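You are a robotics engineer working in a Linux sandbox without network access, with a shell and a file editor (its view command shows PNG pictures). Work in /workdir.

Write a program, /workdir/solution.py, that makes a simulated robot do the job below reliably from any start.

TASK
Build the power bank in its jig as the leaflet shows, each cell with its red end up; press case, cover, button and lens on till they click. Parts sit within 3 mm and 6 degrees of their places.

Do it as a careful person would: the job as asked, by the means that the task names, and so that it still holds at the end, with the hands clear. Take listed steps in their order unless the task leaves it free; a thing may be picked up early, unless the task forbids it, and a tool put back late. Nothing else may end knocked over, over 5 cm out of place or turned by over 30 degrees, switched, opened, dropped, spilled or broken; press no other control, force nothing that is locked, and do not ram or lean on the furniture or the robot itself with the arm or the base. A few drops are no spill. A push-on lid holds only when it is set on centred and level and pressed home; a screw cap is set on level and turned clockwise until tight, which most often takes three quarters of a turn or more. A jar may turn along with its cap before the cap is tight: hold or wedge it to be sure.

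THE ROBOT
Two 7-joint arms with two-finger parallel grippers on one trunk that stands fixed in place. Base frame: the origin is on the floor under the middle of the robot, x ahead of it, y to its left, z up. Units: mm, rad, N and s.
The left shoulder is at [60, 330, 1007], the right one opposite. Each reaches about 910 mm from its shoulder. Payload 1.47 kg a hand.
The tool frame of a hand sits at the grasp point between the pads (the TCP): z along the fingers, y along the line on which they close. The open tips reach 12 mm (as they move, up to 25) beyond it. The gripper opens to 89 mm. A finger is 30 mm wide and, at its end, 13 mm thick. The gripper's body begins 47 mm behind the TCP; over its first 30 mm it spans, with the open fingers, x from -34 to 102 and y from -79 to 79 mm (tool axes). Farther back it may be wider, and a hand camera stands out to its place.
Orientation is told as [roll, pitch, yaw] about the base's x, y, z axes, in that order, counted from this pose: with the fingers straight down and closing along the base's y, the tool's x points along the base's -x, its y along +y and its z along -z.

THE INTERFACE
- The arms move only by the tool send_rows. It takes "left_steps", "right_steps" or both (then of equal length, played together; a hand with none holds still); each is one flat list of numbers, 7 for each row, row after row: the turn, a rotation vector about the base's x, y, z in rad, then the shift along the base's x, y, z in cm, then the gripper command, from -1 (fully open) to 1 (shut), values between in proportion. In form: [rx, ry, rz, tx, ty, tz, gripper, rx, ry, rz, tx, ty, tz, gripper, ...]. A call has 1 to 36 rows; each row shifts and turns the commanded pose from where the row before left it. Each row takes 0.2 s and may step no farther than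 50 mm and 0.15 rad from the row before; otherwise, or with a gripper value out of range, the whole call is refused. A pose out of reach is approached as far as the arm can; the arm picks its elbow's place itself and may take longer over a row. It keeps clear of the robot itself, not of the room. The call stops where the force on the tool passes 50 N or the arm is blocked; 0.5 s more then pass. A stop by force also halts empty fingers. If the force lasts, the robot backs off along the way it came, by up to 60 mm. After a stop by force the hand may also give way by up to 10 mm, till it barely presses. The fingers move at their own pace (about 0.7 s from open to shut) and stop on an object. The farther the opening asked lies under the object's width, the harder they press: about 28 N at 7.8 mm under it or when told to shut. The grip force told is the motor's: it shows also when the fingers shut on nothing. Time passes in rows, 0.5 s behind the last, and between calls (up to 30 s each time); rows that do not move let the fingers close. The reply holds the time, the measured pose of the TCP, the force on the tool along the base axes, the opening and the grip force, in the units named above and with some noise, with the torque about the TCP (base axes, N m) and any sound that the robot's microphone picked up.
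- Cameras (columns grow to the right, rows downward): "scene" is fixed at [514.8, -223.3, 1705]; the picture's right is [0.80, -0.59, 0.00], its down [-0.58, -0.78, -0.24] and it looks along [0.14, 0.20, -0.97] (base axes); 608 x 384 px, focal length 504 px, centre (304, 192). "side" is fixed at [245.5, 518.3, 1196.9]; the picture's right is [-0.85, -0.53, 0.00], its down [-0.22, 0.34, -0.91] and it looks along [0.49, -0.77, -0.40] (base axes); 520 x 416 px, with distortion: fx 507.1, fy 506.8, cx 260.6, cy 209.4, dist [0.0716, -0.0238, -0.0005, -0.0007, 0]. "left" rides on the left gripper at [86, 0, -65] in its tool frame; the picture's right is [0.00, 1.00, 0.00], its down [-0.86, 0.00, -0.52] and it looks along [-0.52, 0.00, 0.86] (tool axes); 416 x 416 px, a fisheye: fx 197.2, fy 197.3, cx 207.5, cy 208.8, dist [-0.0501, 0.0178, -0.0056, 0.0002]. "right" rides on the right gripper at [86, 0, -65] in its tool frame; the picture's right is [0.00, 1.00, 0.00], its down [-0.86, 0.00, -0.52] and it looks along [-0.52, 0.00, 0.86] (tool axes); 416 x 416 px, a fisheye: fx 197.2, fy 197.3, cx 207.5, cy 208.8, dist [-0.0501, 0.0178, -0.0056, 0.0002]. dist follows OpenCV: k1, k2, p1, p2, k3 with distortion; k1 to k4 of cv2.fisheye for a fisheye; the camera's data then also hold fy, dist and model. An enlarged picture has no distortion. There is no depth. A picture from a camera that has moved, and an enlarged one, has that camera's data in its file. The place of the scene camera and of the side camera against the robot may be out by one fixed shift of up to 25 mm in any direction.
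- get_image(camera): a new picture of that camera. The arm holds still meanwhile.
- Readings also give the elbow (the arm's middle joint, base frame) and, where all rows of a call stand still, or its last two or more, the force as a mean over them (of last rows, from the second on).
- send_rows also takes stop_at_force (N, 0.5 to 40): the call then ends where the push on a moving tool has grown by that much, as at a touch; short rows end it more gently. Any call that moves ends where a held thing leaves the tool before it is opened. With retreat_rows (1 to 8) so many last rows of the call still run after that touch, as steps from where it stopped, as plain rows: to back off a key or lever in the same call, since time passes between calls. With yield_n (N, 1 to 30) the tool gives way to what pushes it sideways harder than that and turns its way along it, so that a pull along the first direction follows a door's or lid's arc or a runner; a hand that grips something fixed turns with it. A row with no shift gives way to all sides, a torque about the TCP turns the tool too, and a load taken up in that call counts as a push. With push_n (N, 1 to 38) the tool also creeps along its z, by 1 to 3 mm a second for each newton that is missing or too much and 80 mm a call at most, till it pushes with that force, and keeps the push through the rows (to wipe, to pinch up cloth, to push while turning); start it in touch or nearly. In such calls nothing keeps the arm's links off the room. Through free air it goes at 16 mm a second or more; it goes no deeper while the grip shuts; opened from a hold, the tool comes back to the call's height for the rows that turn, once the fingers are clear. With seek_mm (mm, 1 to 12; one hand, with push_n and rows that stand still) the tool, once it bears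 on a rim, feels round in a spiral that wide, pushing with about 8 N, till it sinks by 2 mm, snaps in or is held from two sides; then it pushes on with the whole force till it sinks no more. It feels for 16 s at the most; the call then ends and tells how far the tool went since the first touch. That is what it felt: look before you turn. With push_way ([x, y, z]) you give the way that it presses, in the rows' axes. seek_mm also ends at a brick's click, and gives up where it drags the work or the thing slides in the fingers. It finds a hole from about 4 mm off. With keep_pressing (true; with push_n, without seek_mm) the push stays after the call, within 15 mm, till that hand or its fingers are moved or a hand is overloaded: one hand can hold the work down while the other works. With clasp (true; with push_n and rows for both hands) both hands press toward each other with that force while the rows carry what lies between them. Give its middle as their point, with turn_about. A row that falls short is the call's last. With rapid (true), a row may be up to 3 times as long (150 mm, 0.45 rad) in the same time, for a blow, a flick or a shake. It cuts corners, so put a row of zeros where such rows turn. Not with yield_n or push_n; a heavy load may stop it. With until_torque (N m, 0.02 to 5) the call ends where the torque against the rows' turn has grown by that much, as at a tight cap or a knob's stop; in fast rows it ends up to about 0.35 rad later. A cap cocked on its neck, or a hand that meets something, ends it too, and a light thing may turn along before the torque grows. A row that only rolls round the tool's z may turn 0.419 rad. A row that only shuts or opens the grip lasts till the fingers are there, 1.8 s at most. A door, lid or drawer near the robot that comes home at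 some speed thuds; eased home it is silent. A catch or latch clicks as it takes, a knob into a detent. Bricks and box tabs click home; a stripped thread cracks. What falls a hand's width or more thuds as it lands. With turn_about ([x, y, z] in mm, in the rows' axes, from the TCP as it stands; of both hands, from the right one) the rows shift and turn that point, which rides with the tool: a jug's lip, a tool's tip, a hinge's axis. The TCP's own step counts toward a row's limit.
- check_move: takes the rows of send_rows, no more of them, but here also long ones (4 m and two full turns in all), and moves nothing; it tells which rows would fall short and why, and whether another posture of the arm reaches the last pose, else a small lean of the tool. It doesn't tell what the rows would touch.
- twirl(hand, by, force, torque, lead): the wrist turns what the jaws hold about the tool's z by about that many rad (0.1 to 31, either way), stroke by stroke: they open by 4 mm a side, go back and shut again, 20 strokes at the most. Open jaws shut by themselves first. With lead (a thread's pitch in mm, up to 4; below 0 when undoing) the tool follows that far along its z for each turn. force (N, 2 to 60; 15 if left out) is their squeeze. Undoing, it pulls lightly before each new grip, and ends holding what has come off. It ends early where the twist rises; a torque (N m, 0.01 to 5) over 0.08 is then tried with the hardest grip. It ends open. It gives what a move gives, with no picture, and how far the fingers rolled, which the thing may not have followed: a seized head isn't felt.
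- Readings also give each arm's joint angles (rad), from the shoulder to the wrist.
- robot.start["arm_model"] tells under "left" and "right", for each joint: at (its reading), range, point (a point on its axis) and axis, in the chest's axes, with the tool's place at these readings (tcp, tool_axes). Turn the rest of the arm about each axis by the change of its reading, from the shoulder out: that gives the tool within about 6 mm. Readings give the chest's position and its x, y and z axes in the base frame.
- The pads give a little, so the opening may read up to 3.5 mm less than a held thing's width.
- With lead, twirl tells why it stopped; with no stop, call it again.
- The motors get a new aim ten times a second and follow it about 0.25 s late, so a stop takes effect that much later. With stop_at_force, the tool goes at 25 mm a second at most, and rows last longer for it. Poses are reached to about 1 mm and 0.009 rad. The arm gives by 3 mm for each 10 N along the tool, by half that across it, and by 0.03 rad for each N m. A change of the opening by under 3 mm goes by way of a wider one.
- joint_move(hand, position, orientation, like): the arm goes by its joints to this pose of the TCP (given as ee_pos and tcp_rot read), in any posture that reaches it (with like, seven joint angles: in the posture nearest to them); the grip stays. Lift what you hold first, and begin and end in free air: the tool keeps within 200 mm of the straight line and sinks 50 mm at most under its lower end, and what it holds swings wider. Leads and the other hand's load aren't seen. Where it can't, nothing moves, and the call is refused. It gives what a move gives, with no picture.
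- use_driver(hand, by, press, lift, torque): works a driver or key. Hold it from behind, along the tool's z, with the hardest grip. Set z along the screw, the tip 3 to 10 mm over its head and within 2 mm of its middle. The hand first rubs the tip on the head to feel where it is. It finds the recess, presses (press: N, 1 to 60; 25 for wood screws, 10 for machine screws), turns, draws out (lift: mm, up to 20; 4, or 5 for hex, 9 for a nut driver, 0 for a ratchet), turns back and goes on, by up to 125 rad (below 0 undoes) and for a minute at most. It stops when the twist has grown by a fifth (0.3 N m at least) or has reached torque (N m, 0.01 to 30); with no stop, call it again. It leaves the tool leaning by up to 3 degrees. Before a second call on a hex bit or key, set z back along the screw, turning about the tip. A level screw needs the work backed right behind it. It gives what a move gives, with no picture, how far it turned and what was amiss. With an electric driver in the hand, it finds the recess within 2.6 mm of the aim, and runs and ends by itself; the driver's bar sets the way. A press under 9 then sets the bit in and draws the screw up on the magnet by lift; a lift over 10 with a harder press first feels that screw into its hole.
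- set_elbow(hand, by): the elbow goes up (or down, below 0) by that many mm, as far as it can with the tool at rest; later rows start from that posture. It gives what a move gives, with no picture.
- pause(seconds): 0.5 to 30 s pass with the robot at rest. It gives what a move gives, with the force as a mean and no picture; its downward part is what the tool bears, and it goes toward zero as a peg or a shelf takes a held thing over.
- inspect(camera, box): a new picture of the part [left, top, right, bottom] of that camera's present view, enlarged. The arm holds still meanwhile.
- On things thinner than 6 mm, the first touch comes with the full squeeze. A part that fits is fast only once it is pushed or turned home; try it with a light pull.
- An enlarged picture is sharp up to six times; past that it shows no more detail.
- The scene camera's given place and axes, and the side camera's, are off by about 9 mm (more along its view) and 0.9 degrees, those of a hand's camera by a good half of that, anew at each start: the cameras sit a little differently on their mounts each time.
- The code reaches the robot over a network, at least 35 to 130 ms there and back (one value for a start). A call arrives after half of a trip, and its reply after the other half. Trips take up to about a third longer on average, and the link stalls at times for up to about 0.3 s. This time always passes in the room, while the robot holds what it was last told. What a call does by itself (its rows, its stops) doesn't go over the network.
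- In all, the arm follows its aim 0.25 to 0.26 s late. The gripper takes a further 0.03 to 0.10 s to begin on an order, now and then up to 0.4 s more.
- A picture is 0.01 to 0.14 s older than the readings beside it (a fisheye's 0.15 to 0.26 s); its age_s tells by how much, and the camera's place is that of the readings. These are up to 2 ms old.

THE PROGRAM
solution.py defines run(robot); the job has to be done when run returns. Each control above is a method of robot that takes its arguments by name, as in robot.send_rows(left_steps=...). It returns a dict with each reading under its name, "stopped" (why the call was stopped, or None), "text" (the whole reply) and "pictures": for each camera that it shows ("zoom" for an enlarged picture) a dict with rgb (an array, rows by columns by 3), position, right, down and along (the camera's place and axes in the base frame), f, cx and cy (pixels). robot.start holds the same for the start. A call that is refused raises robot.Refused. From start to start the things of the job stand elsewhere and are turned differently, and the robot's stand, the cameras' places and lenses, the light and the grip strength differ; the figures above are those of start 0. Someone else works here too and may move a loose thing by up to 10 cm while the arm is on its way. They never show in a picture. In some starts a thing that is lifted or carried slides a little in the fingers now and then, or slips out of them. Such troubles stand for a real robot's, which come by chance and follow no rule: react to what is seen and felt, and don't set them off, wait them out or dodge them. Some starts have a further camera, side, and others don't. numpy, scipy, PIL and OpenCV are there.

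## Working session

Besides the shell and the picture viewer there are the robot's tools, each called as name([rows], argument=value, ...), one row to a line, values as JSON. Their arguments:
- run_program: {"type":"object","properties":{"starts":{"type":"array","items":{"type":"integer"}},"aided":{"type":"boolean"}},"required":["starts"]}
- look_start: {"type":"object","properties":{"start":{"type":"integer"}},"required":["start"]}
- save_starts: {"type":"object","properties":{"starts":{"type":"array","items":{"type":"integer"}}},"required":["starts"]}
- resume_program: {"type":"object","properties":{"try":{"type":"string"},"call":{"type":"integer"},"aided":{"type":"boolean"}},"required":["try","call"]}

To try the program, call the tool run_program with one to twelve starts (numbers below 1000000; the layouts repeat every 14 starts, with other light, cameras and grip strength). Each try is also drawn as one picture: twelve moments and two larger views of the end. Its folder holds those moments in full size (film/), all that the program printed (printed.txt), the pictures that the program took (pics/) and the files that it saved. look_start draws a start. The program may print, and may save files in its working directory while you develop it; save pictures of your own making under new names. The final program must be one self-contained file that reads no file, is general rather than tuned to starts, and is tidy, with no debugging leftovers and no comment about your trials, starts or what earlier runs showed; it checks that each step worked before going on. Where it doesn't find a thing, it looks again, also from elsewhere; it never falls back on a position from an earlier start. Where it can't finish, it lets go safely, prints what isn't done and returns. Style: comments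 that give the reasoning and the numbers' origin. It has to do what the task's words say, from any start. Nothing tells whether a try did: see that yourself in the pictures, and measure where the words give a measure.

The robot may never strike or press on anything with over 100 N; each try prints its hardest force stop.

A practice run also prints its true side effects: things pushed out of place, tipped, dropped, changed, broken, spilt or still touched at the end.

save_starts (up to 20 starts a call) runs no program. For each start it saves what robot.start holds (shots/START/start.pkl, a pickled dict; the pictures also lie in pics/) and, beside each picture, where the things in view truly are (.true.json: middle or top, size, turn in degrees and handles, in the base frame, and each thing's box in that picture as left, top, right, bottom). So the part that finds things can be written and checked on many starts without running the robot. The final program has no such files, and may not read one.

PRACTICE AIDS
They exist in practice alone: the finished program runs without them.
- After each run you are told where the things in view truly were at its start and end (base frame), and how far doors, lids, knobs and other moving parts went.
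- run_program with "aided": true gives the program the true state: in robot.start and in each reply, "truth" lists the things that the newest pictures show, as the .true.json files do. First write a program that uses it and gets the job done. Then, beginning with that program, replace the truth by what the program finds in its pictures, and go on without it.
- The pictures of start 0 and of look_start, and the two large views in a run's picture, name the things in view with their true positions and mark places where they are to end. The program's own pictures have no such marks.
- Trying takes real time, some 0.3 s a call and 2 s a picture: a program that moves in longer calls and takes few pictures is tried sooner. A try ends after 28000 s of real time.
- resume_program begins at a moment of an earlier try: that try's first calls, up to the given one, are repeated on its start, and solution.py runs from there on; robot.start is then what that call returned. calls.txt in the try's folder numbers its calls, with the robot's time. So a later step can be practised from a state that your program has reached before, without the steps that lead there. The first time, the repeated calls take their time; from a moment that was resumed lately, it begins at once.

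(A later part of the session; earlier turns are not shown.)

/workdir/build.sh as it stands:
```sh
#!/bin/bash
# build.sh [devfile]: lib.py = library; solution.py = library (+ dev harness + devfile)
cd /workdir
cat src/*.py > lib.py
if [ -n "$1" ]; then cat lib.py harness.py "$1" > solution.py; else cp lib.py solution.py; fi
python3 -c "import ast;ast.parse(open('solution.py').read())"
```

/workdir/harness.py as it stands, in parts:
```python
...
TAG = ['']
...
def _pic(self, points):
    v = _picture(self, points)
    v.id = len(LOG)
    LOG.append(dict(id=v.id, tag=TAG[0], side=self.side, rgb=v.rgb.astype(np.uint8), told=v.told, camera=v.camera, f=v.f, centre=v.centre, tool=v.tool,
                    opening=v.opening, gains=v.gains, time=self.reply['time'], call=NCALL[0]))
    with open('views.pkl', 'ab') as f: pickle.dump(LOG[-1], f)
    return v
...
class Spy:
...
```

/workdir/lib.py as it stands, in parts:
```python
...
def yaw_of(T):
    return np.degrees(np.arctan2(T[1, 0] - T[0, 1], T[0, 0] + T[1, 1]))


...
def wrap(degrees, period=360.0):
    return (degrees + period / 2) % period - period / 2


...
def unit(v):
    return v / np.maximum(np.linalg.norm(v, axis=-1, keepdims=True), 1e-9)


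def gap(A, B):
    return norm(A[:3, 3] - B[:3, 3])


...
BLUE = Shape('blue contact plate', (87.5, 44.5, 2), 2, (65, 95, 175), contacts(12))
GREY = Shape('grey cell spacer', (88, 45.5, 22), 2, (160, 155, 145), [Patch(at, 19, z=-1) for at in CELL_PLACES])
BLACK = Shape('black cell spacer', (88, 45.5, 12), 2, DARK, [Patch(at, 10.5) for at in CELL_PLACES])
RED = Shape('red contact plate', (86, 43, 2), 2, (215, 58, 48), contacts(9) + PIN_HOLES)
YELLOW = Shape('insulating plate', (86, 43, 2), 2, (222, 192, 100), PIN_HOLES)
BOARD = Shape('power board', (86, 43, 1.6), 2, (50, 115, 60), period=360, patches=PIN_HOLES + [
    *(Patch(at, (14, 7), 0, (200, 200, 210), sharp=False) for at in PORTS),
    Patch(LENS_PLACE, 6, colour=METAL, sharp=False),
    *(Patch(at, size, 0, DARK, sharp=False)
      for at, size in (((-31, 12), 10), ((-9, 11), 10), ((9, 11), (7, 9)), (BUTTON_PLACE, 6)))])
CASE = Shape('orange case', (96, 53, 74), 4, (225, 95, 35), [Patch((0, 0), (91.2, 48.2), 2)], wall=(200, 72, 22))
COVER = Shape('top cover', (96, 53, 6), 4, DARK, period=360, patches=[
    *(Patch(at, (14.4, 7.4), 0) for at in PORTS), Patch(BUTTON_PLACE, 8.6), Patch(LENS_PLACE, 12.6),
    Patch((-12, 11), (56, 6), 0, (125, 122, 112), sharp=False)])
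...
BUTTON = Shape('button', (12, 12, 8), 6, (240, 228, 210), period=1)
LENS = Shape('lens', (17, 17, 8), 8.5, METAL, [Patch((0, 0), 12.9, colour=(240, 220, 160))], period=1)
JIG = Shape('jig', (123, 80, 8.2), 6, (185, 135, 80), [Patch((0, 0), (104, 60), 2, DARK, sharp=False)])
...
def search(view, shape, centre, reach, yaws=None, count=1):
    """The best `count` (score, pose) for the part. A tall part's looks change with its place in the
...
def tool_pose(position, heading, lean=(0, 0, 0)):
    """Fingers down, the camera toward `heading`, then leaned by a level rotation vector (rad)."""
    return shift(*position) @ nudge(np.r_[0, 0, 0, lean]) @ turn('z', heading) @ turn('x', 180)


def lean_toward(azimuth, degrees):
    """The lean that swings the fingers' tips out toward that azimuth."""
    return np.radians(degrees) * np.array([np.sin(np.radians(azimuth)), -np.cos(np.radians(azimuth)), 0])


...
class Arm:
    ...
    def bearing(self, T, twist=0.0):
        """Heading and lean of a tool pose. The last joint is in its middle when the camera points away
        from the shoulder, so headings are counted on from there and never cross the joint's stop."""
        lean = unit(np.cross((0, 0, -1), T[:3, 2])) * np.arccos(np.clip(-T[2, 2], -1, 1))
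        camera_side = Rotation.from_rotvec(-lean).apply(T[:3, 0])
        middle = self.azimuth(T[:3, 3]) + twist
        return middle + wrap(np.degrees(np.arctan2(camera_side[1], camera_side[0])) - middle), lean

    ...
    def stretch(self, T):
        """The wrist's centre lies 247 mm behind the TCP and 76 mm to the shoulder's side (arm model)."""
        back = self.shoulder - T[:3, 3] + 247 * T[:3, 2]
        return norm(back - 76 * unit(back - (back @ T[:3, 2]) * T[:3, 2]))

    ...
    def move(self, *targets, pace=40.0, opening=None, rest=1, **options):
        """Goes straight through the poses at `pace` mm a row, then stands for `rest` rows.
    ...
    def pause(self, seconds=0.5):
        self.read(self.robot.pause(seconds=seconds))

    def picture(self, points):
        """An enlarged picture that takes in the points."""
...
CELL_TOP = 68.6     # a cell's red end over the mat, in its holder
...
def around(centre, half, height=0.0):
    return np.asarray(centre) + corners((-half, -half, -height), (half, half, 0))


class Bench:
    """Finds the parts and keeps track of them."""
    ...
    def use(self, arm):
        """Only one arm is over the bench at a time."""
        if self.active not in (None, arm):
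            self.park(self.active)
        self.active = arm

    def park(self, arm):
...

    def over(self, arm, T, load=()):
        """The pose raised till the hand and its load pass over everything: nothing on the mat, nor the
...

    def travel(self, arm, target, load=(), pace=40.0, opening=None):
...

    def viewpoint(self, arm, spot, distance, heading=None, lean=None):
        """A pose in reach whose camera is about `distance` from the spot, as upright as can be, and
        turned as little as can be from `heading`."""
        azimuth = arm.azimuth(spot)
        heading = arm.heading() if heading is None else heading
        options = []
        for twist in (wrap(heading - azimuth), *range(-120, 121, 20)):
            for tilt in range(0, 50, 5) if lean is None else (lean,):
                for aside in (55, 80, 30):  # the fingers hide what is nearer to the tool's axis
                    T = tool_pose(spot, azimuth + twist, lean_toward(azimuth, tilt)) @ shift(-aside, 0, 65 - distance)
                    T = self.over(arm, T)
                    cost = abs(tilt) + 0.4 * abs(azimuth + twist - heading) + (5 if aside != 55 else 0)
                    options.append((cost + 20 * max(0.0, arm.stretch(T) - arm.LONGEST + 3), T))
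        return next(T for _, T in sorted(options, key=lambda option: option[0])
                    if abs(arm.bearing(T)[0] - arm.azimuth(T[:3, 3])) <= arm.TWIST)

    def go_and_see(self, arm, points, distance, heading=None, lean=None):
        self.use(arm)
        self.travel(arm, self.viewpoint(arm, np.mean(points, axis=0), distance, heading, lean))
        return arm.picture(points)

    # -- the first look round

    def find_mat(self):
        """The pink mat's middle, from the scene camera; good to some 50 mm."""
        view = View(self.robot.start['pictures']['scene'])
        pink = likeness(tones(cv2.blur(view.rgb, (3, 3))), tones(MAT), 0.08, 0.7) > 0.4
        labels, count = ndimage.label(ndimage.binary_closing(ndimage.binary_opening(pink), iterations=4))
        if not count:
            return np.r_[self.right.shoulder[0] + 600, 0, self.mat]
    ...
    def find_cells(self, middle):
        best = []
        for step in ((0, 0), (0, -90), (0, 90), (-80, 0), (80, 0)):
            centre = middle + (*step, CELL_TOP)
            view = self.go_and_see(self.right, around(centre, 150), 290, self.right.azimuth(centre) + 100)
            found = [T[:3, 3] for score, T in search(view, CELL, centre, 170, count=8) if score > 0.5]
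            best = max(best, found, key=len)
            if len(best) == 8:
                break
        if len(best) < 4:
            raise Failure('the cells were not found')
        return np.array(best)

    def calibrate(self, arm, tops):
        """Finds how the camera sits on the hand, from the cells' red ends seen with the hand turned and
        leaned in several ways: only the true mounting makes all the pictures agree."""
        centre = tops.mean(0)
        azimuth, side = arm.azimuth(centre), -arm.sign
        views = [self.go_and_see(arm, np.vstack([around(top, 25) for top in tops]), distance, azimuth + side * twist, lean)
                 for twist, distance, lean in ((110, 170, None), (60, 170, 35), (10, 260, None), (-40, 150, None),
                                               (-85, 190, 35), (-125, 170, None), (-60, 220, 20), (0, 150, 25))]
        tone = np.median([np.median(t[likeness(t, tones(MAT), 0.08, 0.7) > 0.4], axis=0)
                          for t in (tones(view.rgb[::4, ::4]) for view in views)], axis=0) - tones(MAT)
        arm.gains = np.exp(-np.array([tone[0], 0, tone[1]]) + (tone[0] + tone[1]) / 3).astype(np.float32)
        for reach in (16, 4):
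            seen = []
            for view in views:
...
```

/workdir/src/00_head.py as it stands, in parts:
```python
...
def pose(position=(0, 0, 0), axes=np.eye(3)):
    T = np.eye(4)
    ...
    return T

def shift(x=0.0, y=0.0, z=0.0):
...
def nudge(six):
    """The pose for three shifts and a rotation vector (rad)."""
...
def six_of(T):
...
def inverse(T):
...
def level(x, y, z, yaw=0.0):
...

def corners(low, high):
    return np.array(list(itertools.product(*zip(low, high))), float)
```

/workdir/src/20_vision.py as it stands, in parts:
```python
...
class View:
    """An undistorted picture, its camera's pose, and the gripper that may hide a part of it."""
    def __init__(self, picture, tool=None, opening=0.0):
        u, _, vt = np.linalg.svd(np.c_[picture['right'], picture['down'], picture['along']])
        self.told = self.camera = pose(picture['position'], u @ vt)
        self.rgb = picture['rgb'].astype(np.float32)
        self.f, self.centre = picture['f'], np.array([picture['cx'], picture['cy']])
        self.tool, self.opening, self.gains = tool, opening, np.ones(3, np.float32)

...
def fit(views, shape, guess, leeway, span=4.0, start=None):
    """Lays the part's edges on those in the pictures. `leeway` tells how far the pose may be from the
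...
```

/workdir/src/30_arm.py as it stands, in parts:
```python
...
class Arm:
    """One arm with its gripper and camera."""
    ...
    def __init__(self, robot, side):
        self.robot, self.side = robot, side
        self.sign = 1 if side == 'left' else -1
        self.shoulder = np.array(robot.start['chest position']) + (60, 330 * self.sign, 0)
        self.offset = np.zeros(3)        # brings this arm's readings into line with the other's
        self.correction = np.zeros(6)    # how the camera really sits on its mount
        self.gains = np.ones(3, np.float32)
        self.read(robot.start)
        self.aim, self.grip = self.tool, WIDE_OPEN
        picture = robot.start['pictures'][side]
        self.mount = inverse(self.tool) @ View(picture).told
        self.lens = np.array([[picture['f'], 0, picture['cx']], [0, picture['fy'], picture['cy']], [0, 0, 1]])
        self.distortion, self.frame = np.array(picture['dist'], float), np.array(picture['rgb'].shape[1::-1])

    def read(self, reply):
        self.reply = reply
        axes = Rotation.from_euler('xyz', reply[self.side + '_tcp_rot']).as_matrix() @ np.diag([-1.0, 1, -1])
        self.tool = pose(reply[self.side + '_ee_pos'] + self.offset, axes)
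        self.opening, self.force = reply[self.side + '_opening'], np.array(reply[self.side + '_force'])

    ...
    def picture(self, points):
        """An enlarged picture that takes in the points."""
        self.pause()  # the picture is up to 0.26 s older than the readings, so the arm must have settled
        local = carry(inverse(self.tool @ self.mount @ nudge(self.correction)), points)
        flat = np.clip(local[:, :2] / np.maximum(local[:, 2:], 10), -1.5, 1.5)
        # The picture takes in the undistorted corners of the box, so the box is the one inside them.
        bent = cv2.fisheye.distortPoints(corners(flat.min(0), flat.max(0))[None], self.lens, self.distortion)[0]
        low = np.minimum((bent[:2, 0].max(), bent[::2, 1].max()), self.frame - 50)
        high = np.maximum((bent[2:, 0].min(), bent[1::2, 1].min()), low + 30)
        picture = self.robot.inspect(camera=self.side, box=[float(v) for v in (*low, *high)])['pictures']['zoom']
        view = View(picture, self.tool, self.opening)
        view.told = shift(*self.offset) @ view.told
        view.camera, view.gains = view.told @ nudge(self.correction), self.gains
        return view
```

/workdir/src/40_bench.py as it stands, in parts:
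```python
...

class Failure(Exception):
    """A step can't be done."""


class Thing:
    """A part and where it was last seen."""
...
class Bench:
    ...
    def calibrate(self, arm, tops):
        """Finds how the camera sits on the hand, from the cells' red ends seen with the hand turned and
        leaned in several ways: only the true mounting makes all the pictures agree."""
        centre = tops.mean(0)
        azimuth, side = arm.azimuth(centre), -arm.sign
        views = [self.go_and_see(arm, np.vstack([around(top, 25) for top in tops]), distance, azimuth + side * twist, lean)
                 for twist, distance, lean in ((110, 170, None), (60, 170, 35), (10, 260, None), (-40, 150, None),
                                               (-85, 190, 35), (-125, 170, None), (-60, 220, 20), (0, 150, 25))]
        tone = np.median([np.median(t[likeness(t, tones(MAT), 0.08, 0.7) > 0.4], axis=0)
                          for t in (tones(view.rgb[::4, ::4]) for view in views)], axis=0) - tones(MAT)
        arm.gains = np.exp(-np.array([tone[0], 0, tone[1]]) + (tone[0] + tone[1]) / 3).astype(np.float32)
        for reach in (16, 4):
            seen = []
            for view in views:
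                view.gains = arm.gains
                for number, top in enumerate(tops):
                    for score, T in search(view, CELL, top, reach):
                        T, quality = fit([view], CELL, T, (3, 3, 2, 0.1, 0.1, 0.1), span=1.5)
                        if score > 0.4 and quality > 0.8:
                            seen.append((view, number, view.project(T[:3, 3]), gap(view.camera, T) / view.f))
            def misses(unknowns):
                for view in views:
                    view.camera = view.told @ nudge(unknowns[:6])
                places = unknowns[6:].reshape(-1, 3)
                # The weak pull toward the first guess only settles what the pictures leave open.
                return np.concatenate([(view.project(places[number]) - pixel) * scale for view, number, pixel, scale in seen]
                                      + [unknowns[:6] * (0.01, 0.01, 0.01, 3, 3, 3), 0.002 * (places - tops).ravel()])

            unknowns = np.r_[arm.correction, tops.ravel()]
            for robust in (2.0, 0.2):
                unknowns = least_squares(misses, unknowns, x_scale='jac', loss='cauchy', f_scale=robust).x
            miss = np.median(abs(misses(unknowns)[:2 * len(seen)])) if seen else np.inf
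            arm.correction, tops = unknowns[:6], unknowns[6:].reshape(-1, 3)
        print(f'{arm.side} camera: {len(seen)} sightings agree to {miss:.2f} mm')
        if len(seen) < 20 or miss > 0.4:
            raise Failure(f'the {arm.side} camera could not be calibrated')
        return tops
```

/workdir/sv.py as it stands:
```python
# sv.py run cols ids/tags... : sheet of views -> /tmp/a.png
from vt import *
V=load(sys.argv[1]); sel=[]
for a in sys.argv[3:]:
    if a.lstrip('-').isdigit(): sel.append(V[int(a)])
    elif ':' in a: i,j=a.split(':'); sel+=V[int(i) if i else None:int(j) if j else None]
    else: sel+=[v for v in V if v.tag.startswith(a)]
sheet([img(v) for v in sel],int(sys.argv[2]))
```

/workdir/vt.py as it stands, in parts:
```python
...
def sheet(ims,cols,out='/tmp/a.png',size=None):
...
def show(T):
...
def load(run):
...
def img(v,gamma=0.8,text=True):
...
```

```bash
cd /workdir; python3 - <<'EOF'
s=open('src/40_bench.py').read()
a=s.index("        tone = np.median([np.median(t[likeness"); 
body=s[a:]
s=s[:a]+"        return arm.calibrate(views, tops)\n\n"
open('src/40_bench.py','w').write(s)
body=body.replace('arm.','self.').replace("view.camera = view.told @ nudge(unknowns[:6])","view.camera = view.tool @ self.mount @ nudge(unknowns[:6])").replace("np.r_[self.correction, tops.ravel()]","np.r_[correction, tops.ravel()]").replace("self.correction, tops = unknowns[:6]","correction, tops = unknowns[:6]").replace("        for reach in (16, 4):","        correction = np.zeros(6)\n        for reach in (16, 4):").replace("        return tops\n","        self.mount = self.mount @ nudge(correction)\n        return tops\n")
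t=open('src/30_arm.py').read()
t=t.replace("        self.offset = np.zeros(3)        # brings this arm's readings into line with the other's\n        self.correction = np.zeros(6)    # how the camera really sits on its mount\n","")
t=t.replace(" + self.offset, axes)",", axes)").replace("View(picture).told","View(picture).camera").replace("self.tool @ self.mount @ nudge(self.correction)","self.tool @ self.mount")
t=t.replace("""        view.told = shift(*self.offset) @ view.told
        view.camera, view.gains = view.told @ nudge(self.correction), self.gains
""","""        view.camera, view.gains = self.tool @ self.mount, self.gains
""")
t=t.rstrip('\n')+'''

    def calibrate(self, views, tops):
        """Finds the camera's colour cast from the mat, and how it really sits on the hand: only with the
        true mounting do all the pictures agree on where the cells' red ends are. Gives those places."""
'''+body
open('src/30_arm.py','w').write(t)
v=open('src/20_vision.py').read(); v=v.replace("self.told = self.camera = pose","self.camera = pose"); open('src/20_vision.py','w').write(v)
h=open('harness.py').read(); h=h.replace("told=v.told, ","")
open('harness.py','w').write(h)
s=open('src/00_head.py').read()
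s=s.replace('''def corners(''','''class Failure(Exception):
    """A step can't be done."""


def corners(''') if False else s
EOF
./build.sh; cat > t6.py <<'EOF'
from vt import *
import copy
BLUE.height=RED.height=YELLOW.height=BOARD.height=0.4
cells=np.array([(707.7,-58),(710,-108),(712.3,-158),(715,-208),(659.8,-60.3),(662,-110),(664.5,-160),(667,-210)]); cells=np.c_[cells,np.full(8,806.)]
def recal(mode):
    V=load(9)
    for side,tag in(('right','calR'),('left','calL')):
        vs=[v for v in V if v.side==side]
        arm=Arm.__new__(Arm); arm.side=side; arm.mount=inverse(vs[0].tool)@vs[0].told
        if mode!='tool':
            # camera-derived tool pose, with base bias removed
            def f(x): return np.concatenate([ (lambda T:np.r_[(T-v.tool)[:3,3],200*Rotation.from_matrix(T[:3,:3]@v.tool[:3,:3].T).as_rotvec()])(der(v,x)) for v in vs])
            def der(v,x):
                T=v.told@inverse(arm.mount@nudge(x[:6])); return pose(T[:3,3]+x[6:9],Rotation.from_rotvec(x[9:]).as_matrix()@T[:3,:3])
            x=least_squares(f,np.zeros(12)).x
            for v in vs: v.tool=v.tool@nudge(six_of(inverse(v.tool)@der(v,x))*(0.5 if mode=='avg' else 1))
        for v in vs: v.camera=v.tool@arm.mount
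        tops=arm.calibrate([v for v in vs if v.tag==tag],cells.copy()); print('  tops',tops.mean(0))
        for v in vs: v.camera=v.tool@arm.mount; v.gains=arm.gains
    return V
if __name__=='__main__':
  for mode in('tool','cam','avg'):
    V=recal(mode); out=[]
    for n,sh,c,yaw in [('blue',BLUE,(573,61,746),-84),('black',BLACK,(672,61,749.3),-107),('red',RED,(663,-306,746),-85),('yellow',YELLOW,(743,60,746),-90),('board',BOARD,(825,23,739),-112),('cover',COVER,(777,-152,743.3),-95),('jig',JIG,(592,-118.5,745.3),-90)]:
        for side in ('right','left'):
            vs=[v for v in V if v.tag==n and v.side==side]
            if not vs: continue
            T,q=fit(vs,sh,level(*c,yaw),(6,6,6,15,10,10))
            e=[(fit([v],sh,T,(3,3,.01,.01,.01,3),2)[0]-T)[:2,3] for v in vs]; out.append(np.std(e)); print('  ',n,side,show(T),'%.2f'%np.std(e))
    print(mode,np.mean(out))
EOF
python3 t6.py
```

```text
right camera: 62 sightings agree to 0.06 mm
  tops [ 687.21 -133.82  805.88]
left camera: 58 sightings agree to 0.07 mm
  tops [ 687.22 -133.74  805.86]
   blue left 572.81 60.46 745.50 | r-0.1 p0.1 y-83.45 0.19
   black left 671.81 60.65 748.33 | r-0.5 p-0.2 y-106.92 0.14
   red right 662.75 -305.98 745.50 | r-0.2 p0.1 y-84.45 0.14
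   yellow left 743.32 59.84 745.69 | r-0.3 p0.0 y-89.68 0.14
   board left 824.83 23.21 738.49 | r0.5 p0.3 y-111.74 0.19
   cover right 777.15 -152.05 742.78 | r-0.4 p-0.3 y-94.93 0.24
   jig right 592.03 -118.16 745.56 | r-0.4 p-0.3 y-89.84 0.15
   jig left 591.67 -118.00 745.13 | r0.6 p-0.3 y-89.63 0.18
tool 0.17000557632915408
right camera: 62 sightings agree to 0.07 mm
  tops [ 687.08 -133.75  805.91]
left camera: 58 sightings agree to 0.06 mm
  tops [ 686.98 -133.62  806.03]
   blue left 572.80 60.58 745.35 | r0.0 p0.1 y-84.13 0.05
   black left 671.84 60.75 748.02 | r-0.1 p-0.0 y-107.55 0.11
   red right 662.89 -306.03 745.21 | r-0.0 p-0.1 y-84.92 0.12
   yellow left 743.14 60.01 745.80 | r-0.0 p0.2 y-90.36 0.18
   board left 824.97 23.42 738.43 | r0.4 p-0.0 y-112.53 0.15
   cover right 777.14 -151.98 742.80 | r-0.4 p-0.4 y-95.44 0.14
   jig right 591.90 -118.15 745.16 | r0.2 p-0.1 y-90.31 0.14
   jig left 591.95 -118.08 745.38 | r-0.0 p-0.2 y-90.27 0.22
cam 0.1390810116980063
right camera: 62 sightings agree to 0.06 mm
  tops [ 687.14 -133.76  805.89]
left camera: 58 sightings agree to 0.05 mm
  tops [ 687.12 -133.66  806.  ]
   blue left 572.80 60.48 745.43 | r-0.1 p0.1 y-83.73 0.12
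   black left 671.83 60.71 748.19 | r-0.3 p-0.1 y-107.18 0.08
   red right 662.83 -306.04 745.37 | r-0.2 p0.0 y-84.67 0.11
   yellow left 743.22 59.92 745.70 | r-0.2 p0.1 y-89.97 0.12
   board left 824.97 23.30 738.20 | r0.4 p-0.2 y-112.15 0.13
   cover right 777.18 -152.06 742.83 | r-0.2 p-0.3 y-95.15 0.11
   jig right 591.95 -118.17 745.32 | r-0.0 p-0.2 y-90.07 0.14
   jig left 591.72 -118.05 745.23 | r0.4 p-0.3 y-89.91 0.12
avg 0.116736686354421
```

```bash
cd /workdir
python3 - <<'EOF'
s=open('src/40_bench.py').read()
a=s.index("    def viewpoint("); b=s.index("    # -- the first look round")
s=s[:a]+'''    def viewpoint(self, arm, spot, distance, heading=None, lean=None, aside=0.0):
        """A pose in reach whose camera is about `distance` from the spot and looks down on it as squarely
        as can be, with the hand turned as little as can be from `heading`."""
        azimuth = arm.azimuth(spot)
        heading = arm.heading() if heading is None else heading
        options = []
        for twist in (wrap(heading - azimuth), *range(-120, 121, 20)):
            for tilt in range(0, 50, 5) if lean is None else (lean,):
                # The camera looks 31 degrees toward the fingers, which hide what lies beyond about 35.
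                for angle in np.radians((0, 10, 20)):
                    sight = (86 - distance * np.sin(angle), aside, distance * np.cos(angle) - 65)
                    T = tool_pose(spot, azimuth + twist, lean_toward(azimuth, tilt)) @ shift(*-np.array(sight))
                    T = self.over(arm, T)
                    if abs(arm.bearing(T)[0] - arm.azimuth(T[:3, 3])) <= arm.TWIST:
                        slant = np.degrees(np.arccos(unit((T @ arm.mount)[:3, 3] - spot)[2]))
                        cost = slant + 0.6 * tilt - 1.1 * np.degrees(angle) + 0.4 * abs(azimuth + twist - heading)
                        options.append((cost + 20 * max(0.0, arm.stretch(T) - arm.LONGEST + 3), T))
        return min(options, key=lambda option: option[0])[1]

    def go_and_see(self, arm, points, distance, heading=None, lean=None, aside=0.0):
        self.use(arm)
        self.travel(arm, self.viewpoint(arm, np.mean(points, axis=0), distance, heading, lean, aside))
        return arm.picture(points)

'''+s[b:]
a=s.index("        views = [self.go_and_see(arm, np.vstack"); b=s.index("        return arm.calibrate")
s=s[:a]+'''        points = np.vstack([around(top, 25) for top in tops])
        views = [self.go_and_see(arm, points, distance, azimuth + side * twist, lean, aside) for twist, distance, lean, aside in (
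            (115, 170, None, 60), (90, 170, 35, -60), (30, 260, None, 0), (0, 160, 20, 70), (0, 160, 20, -70),
            (-50, 150, None, 0), (-90, 190, 35, 60), (-120, 170, None, -60))]
'''+s[b:]
s=s.replace("around(centre, 150), 290, self.right.azimuth(centre) + 100)","around(centre, 140), 290, self.right.azimuth(centre) + 90)")
open('src/40_bench.py','w').write(s)
EOF
cat > d1.py <<'EOF'

def run(robot):
    b = Bench(Spy(robot))
    mid = b.find_mat(); print('mat', mid)
    b.park(b.left)
    TAG[0] = 'cells'; tops = b.find_cells(mid); print(tops.T)
    TAG[0] = 'calR'; tops = b.calibrate(b.right, tops); print(tops.T)
    b.mat = np.median(tops[:, 2]) - CELL_TOP
    a = b.right
    for k, (p, h) in enumerate([((592, -118, 860), 90), ((595, -100, 880), -90), ((585, -130, 860), 10)]):
        T = tool_pose(p, h); b.travel(a, T)
        out = []
        for i in range(6):
            e = a.tool[:3, 3] - T[:3, 3]; out.append(e)
            a.move(shift(*-e) @ a.aim)
        print('correct\n', np.array(out).T)
        out = []; base = a.aim
        for i in range(12):
            base = shift(z=-1.0) @ base; a.move(base); a.aim = base; out.append(a.tool[:3, 3] - base[:3, 3])
        print('down 1mm\n', np.array(out).T)
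        out = []
        for i in range(12):
            base = shift(x=0.25) @ base; a.move(base); a.aim = base; out.append(a.tool[:3, 3] - base[:3, 3])
        print('x .25mm\n', np.array(out).T)
        out = []
        for i in range(3): a.pause(1.0); out.append(a.tool[:3, 3] - base[:3, 3])
        print('pause\n', np.array(out).T)
    TAG[0] = 'survey'
    c = np.r_[tops.mean(0)[:2], b.mat]
    b.go_and_see(b.right, around(c, 220), 390, b.right.azimuth(c))
    for d in itertools.product((-80, 80), (-115, 115)): b.right.picture(around(c + (*d, 0), 140))
    def many(arm, places):
        for n, p in places.items():
            p = np.array(p, float); TAG[0] = n; az = arm.azimuth(p); s = 1 if arm.heading() > az else -1
            for tw, d, ln in ((120, 170, None), (40, 170, 30), (-40, 170, None), (-120, 170, 30)):
                b.go_and_see(arm, around(p, 66 if n == 'jig' else 15, 10), d, az + s * tw, ln)
    many(b.right, dict(jig=(592, -118, 745), lens=(583.3, -202.8, 746), button=(590, -35, 745)))
EOF
./build.sh d1.py
```

```text
(no output)
```

run_program(starts=[0])

```text
start 0: the program ran to its end; ended at 240 s after 180 calls; force stops 0; side effects: none; picture: runs/010_start0/film.png
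truly, at the start (base frame, mm): blue contact plate middle [573.0, 61.0, 745.0], turned -84.0 degrees; grey cell spacer middle [593.0, -289.0, 748.0], turned -92.0 degrees; round cell middle [707.0, -58.0, 773.0], turned -87.0 degrees; round cell middle [710.0, -108.0, 773.0], turned -87.0 degrees; round cell middle [712.0, -157.0, 773.0], turned -87.0 degrees; round cell middle [715.0, -207.0, 773.0], turned -87.0 degrees; round cell middle [659.0, -60.0, 773.0], turned -87.0 degrees; round cell middle [662.0, -110.0, 773.0], turned -87.0 degrees; round cell middle [665.0, -160.0, 773.0], turned -87.0 degrees; round cell middle [667.0, -210.0, 773.0], turned -87.0 degrees; black cell spacer middle [672.0, 61.0, 747.0], turned -107.0 degrees; red contact plate middle [663.0, -306.0, 745.0], turned -85.0 degrees; insulating plate middle [743.0, 60.0, 745.0], turned -90.0 degrees; power board middle [825.0, 23.0, 742.0], turned -112.0 degrees; orange case middle [738.0, -300.0, 774.0], turned -94.0 degrees; top cover middle [777.0, -152.0, 740.0], turned -95.0 degrees
truly, at the end (base frame, mm): blue contact plate middle [573.0, 61.0, 745.0], turned -84.0 degrees; grey cell spacer middle [593.0, -289.0, 748.0], turned -92.0 degrees; round cell middle [707.0, -58.0, 773.0], turned -87.0 degrees; round cell middle [710.0, -108.0, 773.0], turned -87.0 degrees; round cell middle [712.0, -157.0, 773.0], turned -87.0 degrees; round cell middle [715.0, -207.0, 773.0], turned -87.0 degrees; round cell middle [659.0, -60.0, 773.0], turned -87.0 degrees; round cell middle [662.0, -110.0, 773.0], turned -87.0 degrees; round cell middle [665.0, -160.0, 773.0], turned -87.0 degrees; round cell middle [667.0, -210.0, 773.0], turned -87.0 degrees; black cell spacer middle [672.0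, 61.0, 747.0], turned -107.0 degrees; red contact plate middle [663.0, -306.0, 745.0], turned -85.0 degrees; insulating plate middle [743.0, 60.0, 745.0], turned -90.0 degrees; power board middle [825.0, 23.0, 742.0], turned -112.0 degrees; orange case middle [738.0, -300.0, 774.0], turned -94.0 degrees; top cover middle [777.0, -152.0, 740.0], turned -95.0 degrees
mat [679.19 -94.26 740.  ]
[[ 659.19  703.19  657.19  662.19  706.19  708.19  664.19  711.19]
 [-114.26  -63.26  -66.26 -163.26 -112.26 -160.26 -211.26 -208.26]
 [ 808.6   808.6   808.6   808.6   808.6   808.6   808.6   808.6 ]]
right camera: 64 sightings agree to 0.06 mm
[[ 661.82  707.2   659.26  664.39  709.7   712.27  666.92  714.83]
 [-109.99  -57.61  -60.03 -159.94 -107.55 -157.47 -209.87 -207.42]
 [ 806.03  806.02  805.97  806.03  806.04  806.1   805.81  805.98]]
correct
 [[-0.1 -0.4 -0.4 -0.4  0.4  0.1]
 [-1.4  0.2  0.1  0.1 -0.6  0.9]
 [-0.7  0.1  0.1  0.1  0.1  0.2]]
down 1mm
 [[ 0.15  0.25  0.65  0.55  0.45  0.55  0.35  0.55  0.55  0.55  0.55  0.45]
 [-0.35 -0.25  0.05  0.05 -0.25 -0.15 -0.15 -0.05 -0.05  0.05  0.15 -0.05]
 [-0.23 -0.13 -0.23 -0.43 -0.23 -0.43 -0.43 -0.73  0.37 -0.63  0.47  0.37]]
x .25mm
 [[ 0.2  -0.05 -0.3  -0.55 -0.3   0.15 -0.   -0.35  0.3  -0.05 -0.3  -0.55]
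 [ 0.05  0.05  0.05  0.05 -0.05  0.45  0.45  0.45  0.05  0.05  0.05  0.05]
 [ 0.47  0.47  0.47  0.47  0.17  0.07  0.17  0.17 -0.13 -0.13 -0.13 -0.13]]
pause
 [[-0.45 -0.55 -0.55]
 [ 0.05  0.05  0.05]
 [-0.13 -0.13 -0.13]]
correct
 [[ 0.3 -0.2 -0.4  0.4  0.4 -0.3]
 [-0.4  0.3  0.1 -0.4 -0.5  0.1]
 [ 0.4  0.6 -0.5 -0.6  0.3 -0.8]]
down 1mm
 [[-0.53 -0.53 -0.33 -0.43 -0.43  0.07  0.17  0.07  0.07  0.07 -0.13 -0.13]
 [ 0.09 -0.11  0.09  0.09  0.19  0.59  0.79  0.59  0.39  0.39  0.19  0.49]
 [-0.03 -0.23 -0.63 -0.53  0.57  0.37  0.27  0.27  0.07 -0.03 -0.13 -0.03]]
x .25mm
 [[-0.38 -0.63 -0.88 -1.13 -0.78 -1.03 -0.38 -0.63 -0.88 -1.13 -1.38 -1.03]
 [ 0.49  0.49  0.49  0.49  1.19  1.19  0.59  0.49  0.49  0.49  0.49 -0.21]
 [ 0.07  0.07  0.07  0.07 -0.13 -0.03 -0.13 -0.03 -0.03 -0.03 -0.03 -0.13]]
pause
 [[-1.03 -1.03 -1.03]
 [-0.31 -0.31 -0.31]
 [-0.03 -0.03 -0.03]]
correct
 [[-1.3  0.1 -0.6  0.9  0.1  0.1]
 [ 1.  -0.3  0.5  0.6 -0.4 -0.5]
 [ 0.  -0.2  1.  -0.4 -0.1 -0.2]]
down 1mm
 [[-0.22  0.18 -0.22 -0.12  0.68  0.08 -0.12 -0.22 -0.22  0.08 -0.12  0.08]
 [-0.24 -0.14 -0.54 -0.24  0.36 -0.24 -0.34 -0.44 -0.34 -0.34 -0.44 -0.44]
 [ 0.38 -0.22  0.08 -0.12 -0.02  0.88 -0.22 -0.12  0.98 -0.02 -0.02 -0.32]]
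x .25mm
 [[-0.17  0.28  0.03 -0.22 -0.47 -0.02 -0.27 -0.52 -0.77 -1.12 -0.07 -0.22]
 [-0.34 -1.04 -0.94 -0.94 -0.94 -0.14 -0.14 -0.14  0.16 -0.14 -0.04 -0.04]
 [-0.22  1.18  1.08  1.08  1.08  0.78  0.88  0.88 -0.02 -0.22 -0.12 -0.02]]
pause
 [[-0.22 -0.22 -0.22]
 [-0.04 -0.04 -0.04]
 [-0.02 -0.02 -0.02]]
```

```bash
cd /workdir
cat > t7.py <<'EOF'
from vt import *
V=load(10); S=[v for v in V if v.tag=='survey']
c=np.array([687,-134,737.3])
for sh,h in ((BLUE,8),(GREY,22),(BLACK,11),(RED,8),(YELLOW,8),(BOARD,5),(CASE,74),(COVER,6),(JIG,8),(LENS,9),(BUTTON,8)):
    t=time.time(); r=search(S[0],sh,c+(0,0,h),230,count=2); t1=time.time()-t; t=time.time()
    rr=[]
    for v,d in zip(S[1:],itertools.product((-80,80),(-115,115))): rr+=search(v,sh,c+(*d,h),125,count=2)
    rr.sort(key=lambda a:-a[0]); k=[rr[0]]+[a for a in rr if gap(a[1],rr[0][1])>30][:1]
    f=lambda r:' ; '.join('%.2f %s %d'%(s,T[:2,3].round(),yaw_of(T)) for s,T in r)
    print('%-20s'%sh.name,f(r),'%.1fs ||'%t1,f(k),'%.1fs'%(time.time()-t))
ims=[img(v) for v in S[:4]]+[img(v) for v in V if v.tag in('lens','button')]
sheet(ims,4)
EOF
python3 t7.py
```

```text
blue contact plate   0.76 [573.  60.] 96 ; 0.60 [572.  80.] 96 1.9s || 0.87 [574.  60.] 96 ; 0.27 [ 706. -300.] 89 3.6s
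grey cell spacer     0.76 [ 593. -288.] 89 ; 0.64 [ 593. -267.] 89 4.7s || 0.76 [ 594. -288.] 89 ; 0.55 [672.  58.] 72 4.9s
black cell spacer    0.51 [822.  19.] 66 ; 0.50 [674.  56.] 72 2.1s || 0.66 [673.  59.] 72 ; 0.47 [822.  20.] 66 4.5s
red contact plate    0.83 [ 663. -306.] 96 ; 0.55 [ 660. -286.] 96 2.0s || 0.89 [ 662. -306.] 96 ; 0.20 [602.  56.] 96 4.0s
insulating plate     0.69 [744.  60.] 89 ; 0.45 [824.  20.] 66 1.7s || 0.70 [743.  59.] 89 ; 0.44 [824.  20.] 66 2.9s
power board          0.82 [825.  22.] -114 ; 0.39 [810. -12.] 66 3.5s || 0.82 [824.  22.] -114 ; 0.39 [810. -12.] 66 6.8s
orange case          0.72 [ 738. -303.] 84 ; 0.62 [ 738. -289.] 89 13.7s || 0.66 [ 742. -305.] 84 ; 0.27 [592.  64.] 119 13.3s
top cover            0.77 [ 777. -152.] -96 ; 0.57 [675.  60.] -108 3.8s || 0.78 [ 778. -153.] -96 ; 0.55 [674.  59.] 72 7.6s
jig                  0.68 [ 591. -119.] 89 ; 0.56 [ 776. -155.] 89 2.2s || 0.68 [ 592. -120.] 89 ; 0.57 [ 776. -154.] 89 4.1s
lens                 0.78 [ 598. -206.] 0 ; 0.54 [601. -16.] 0 0.6s || 0.79 [ 597. -206.] 0 ; 0.49 [600. -14.] 0 0.7s
button               0.86 [602. -16.] 0 ; 0.59 [ 649. -276.] 0 0.6s || 0.81 [601. -16.] 0 ; 0.62 [ 596. -206.] 0 0.7s
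```

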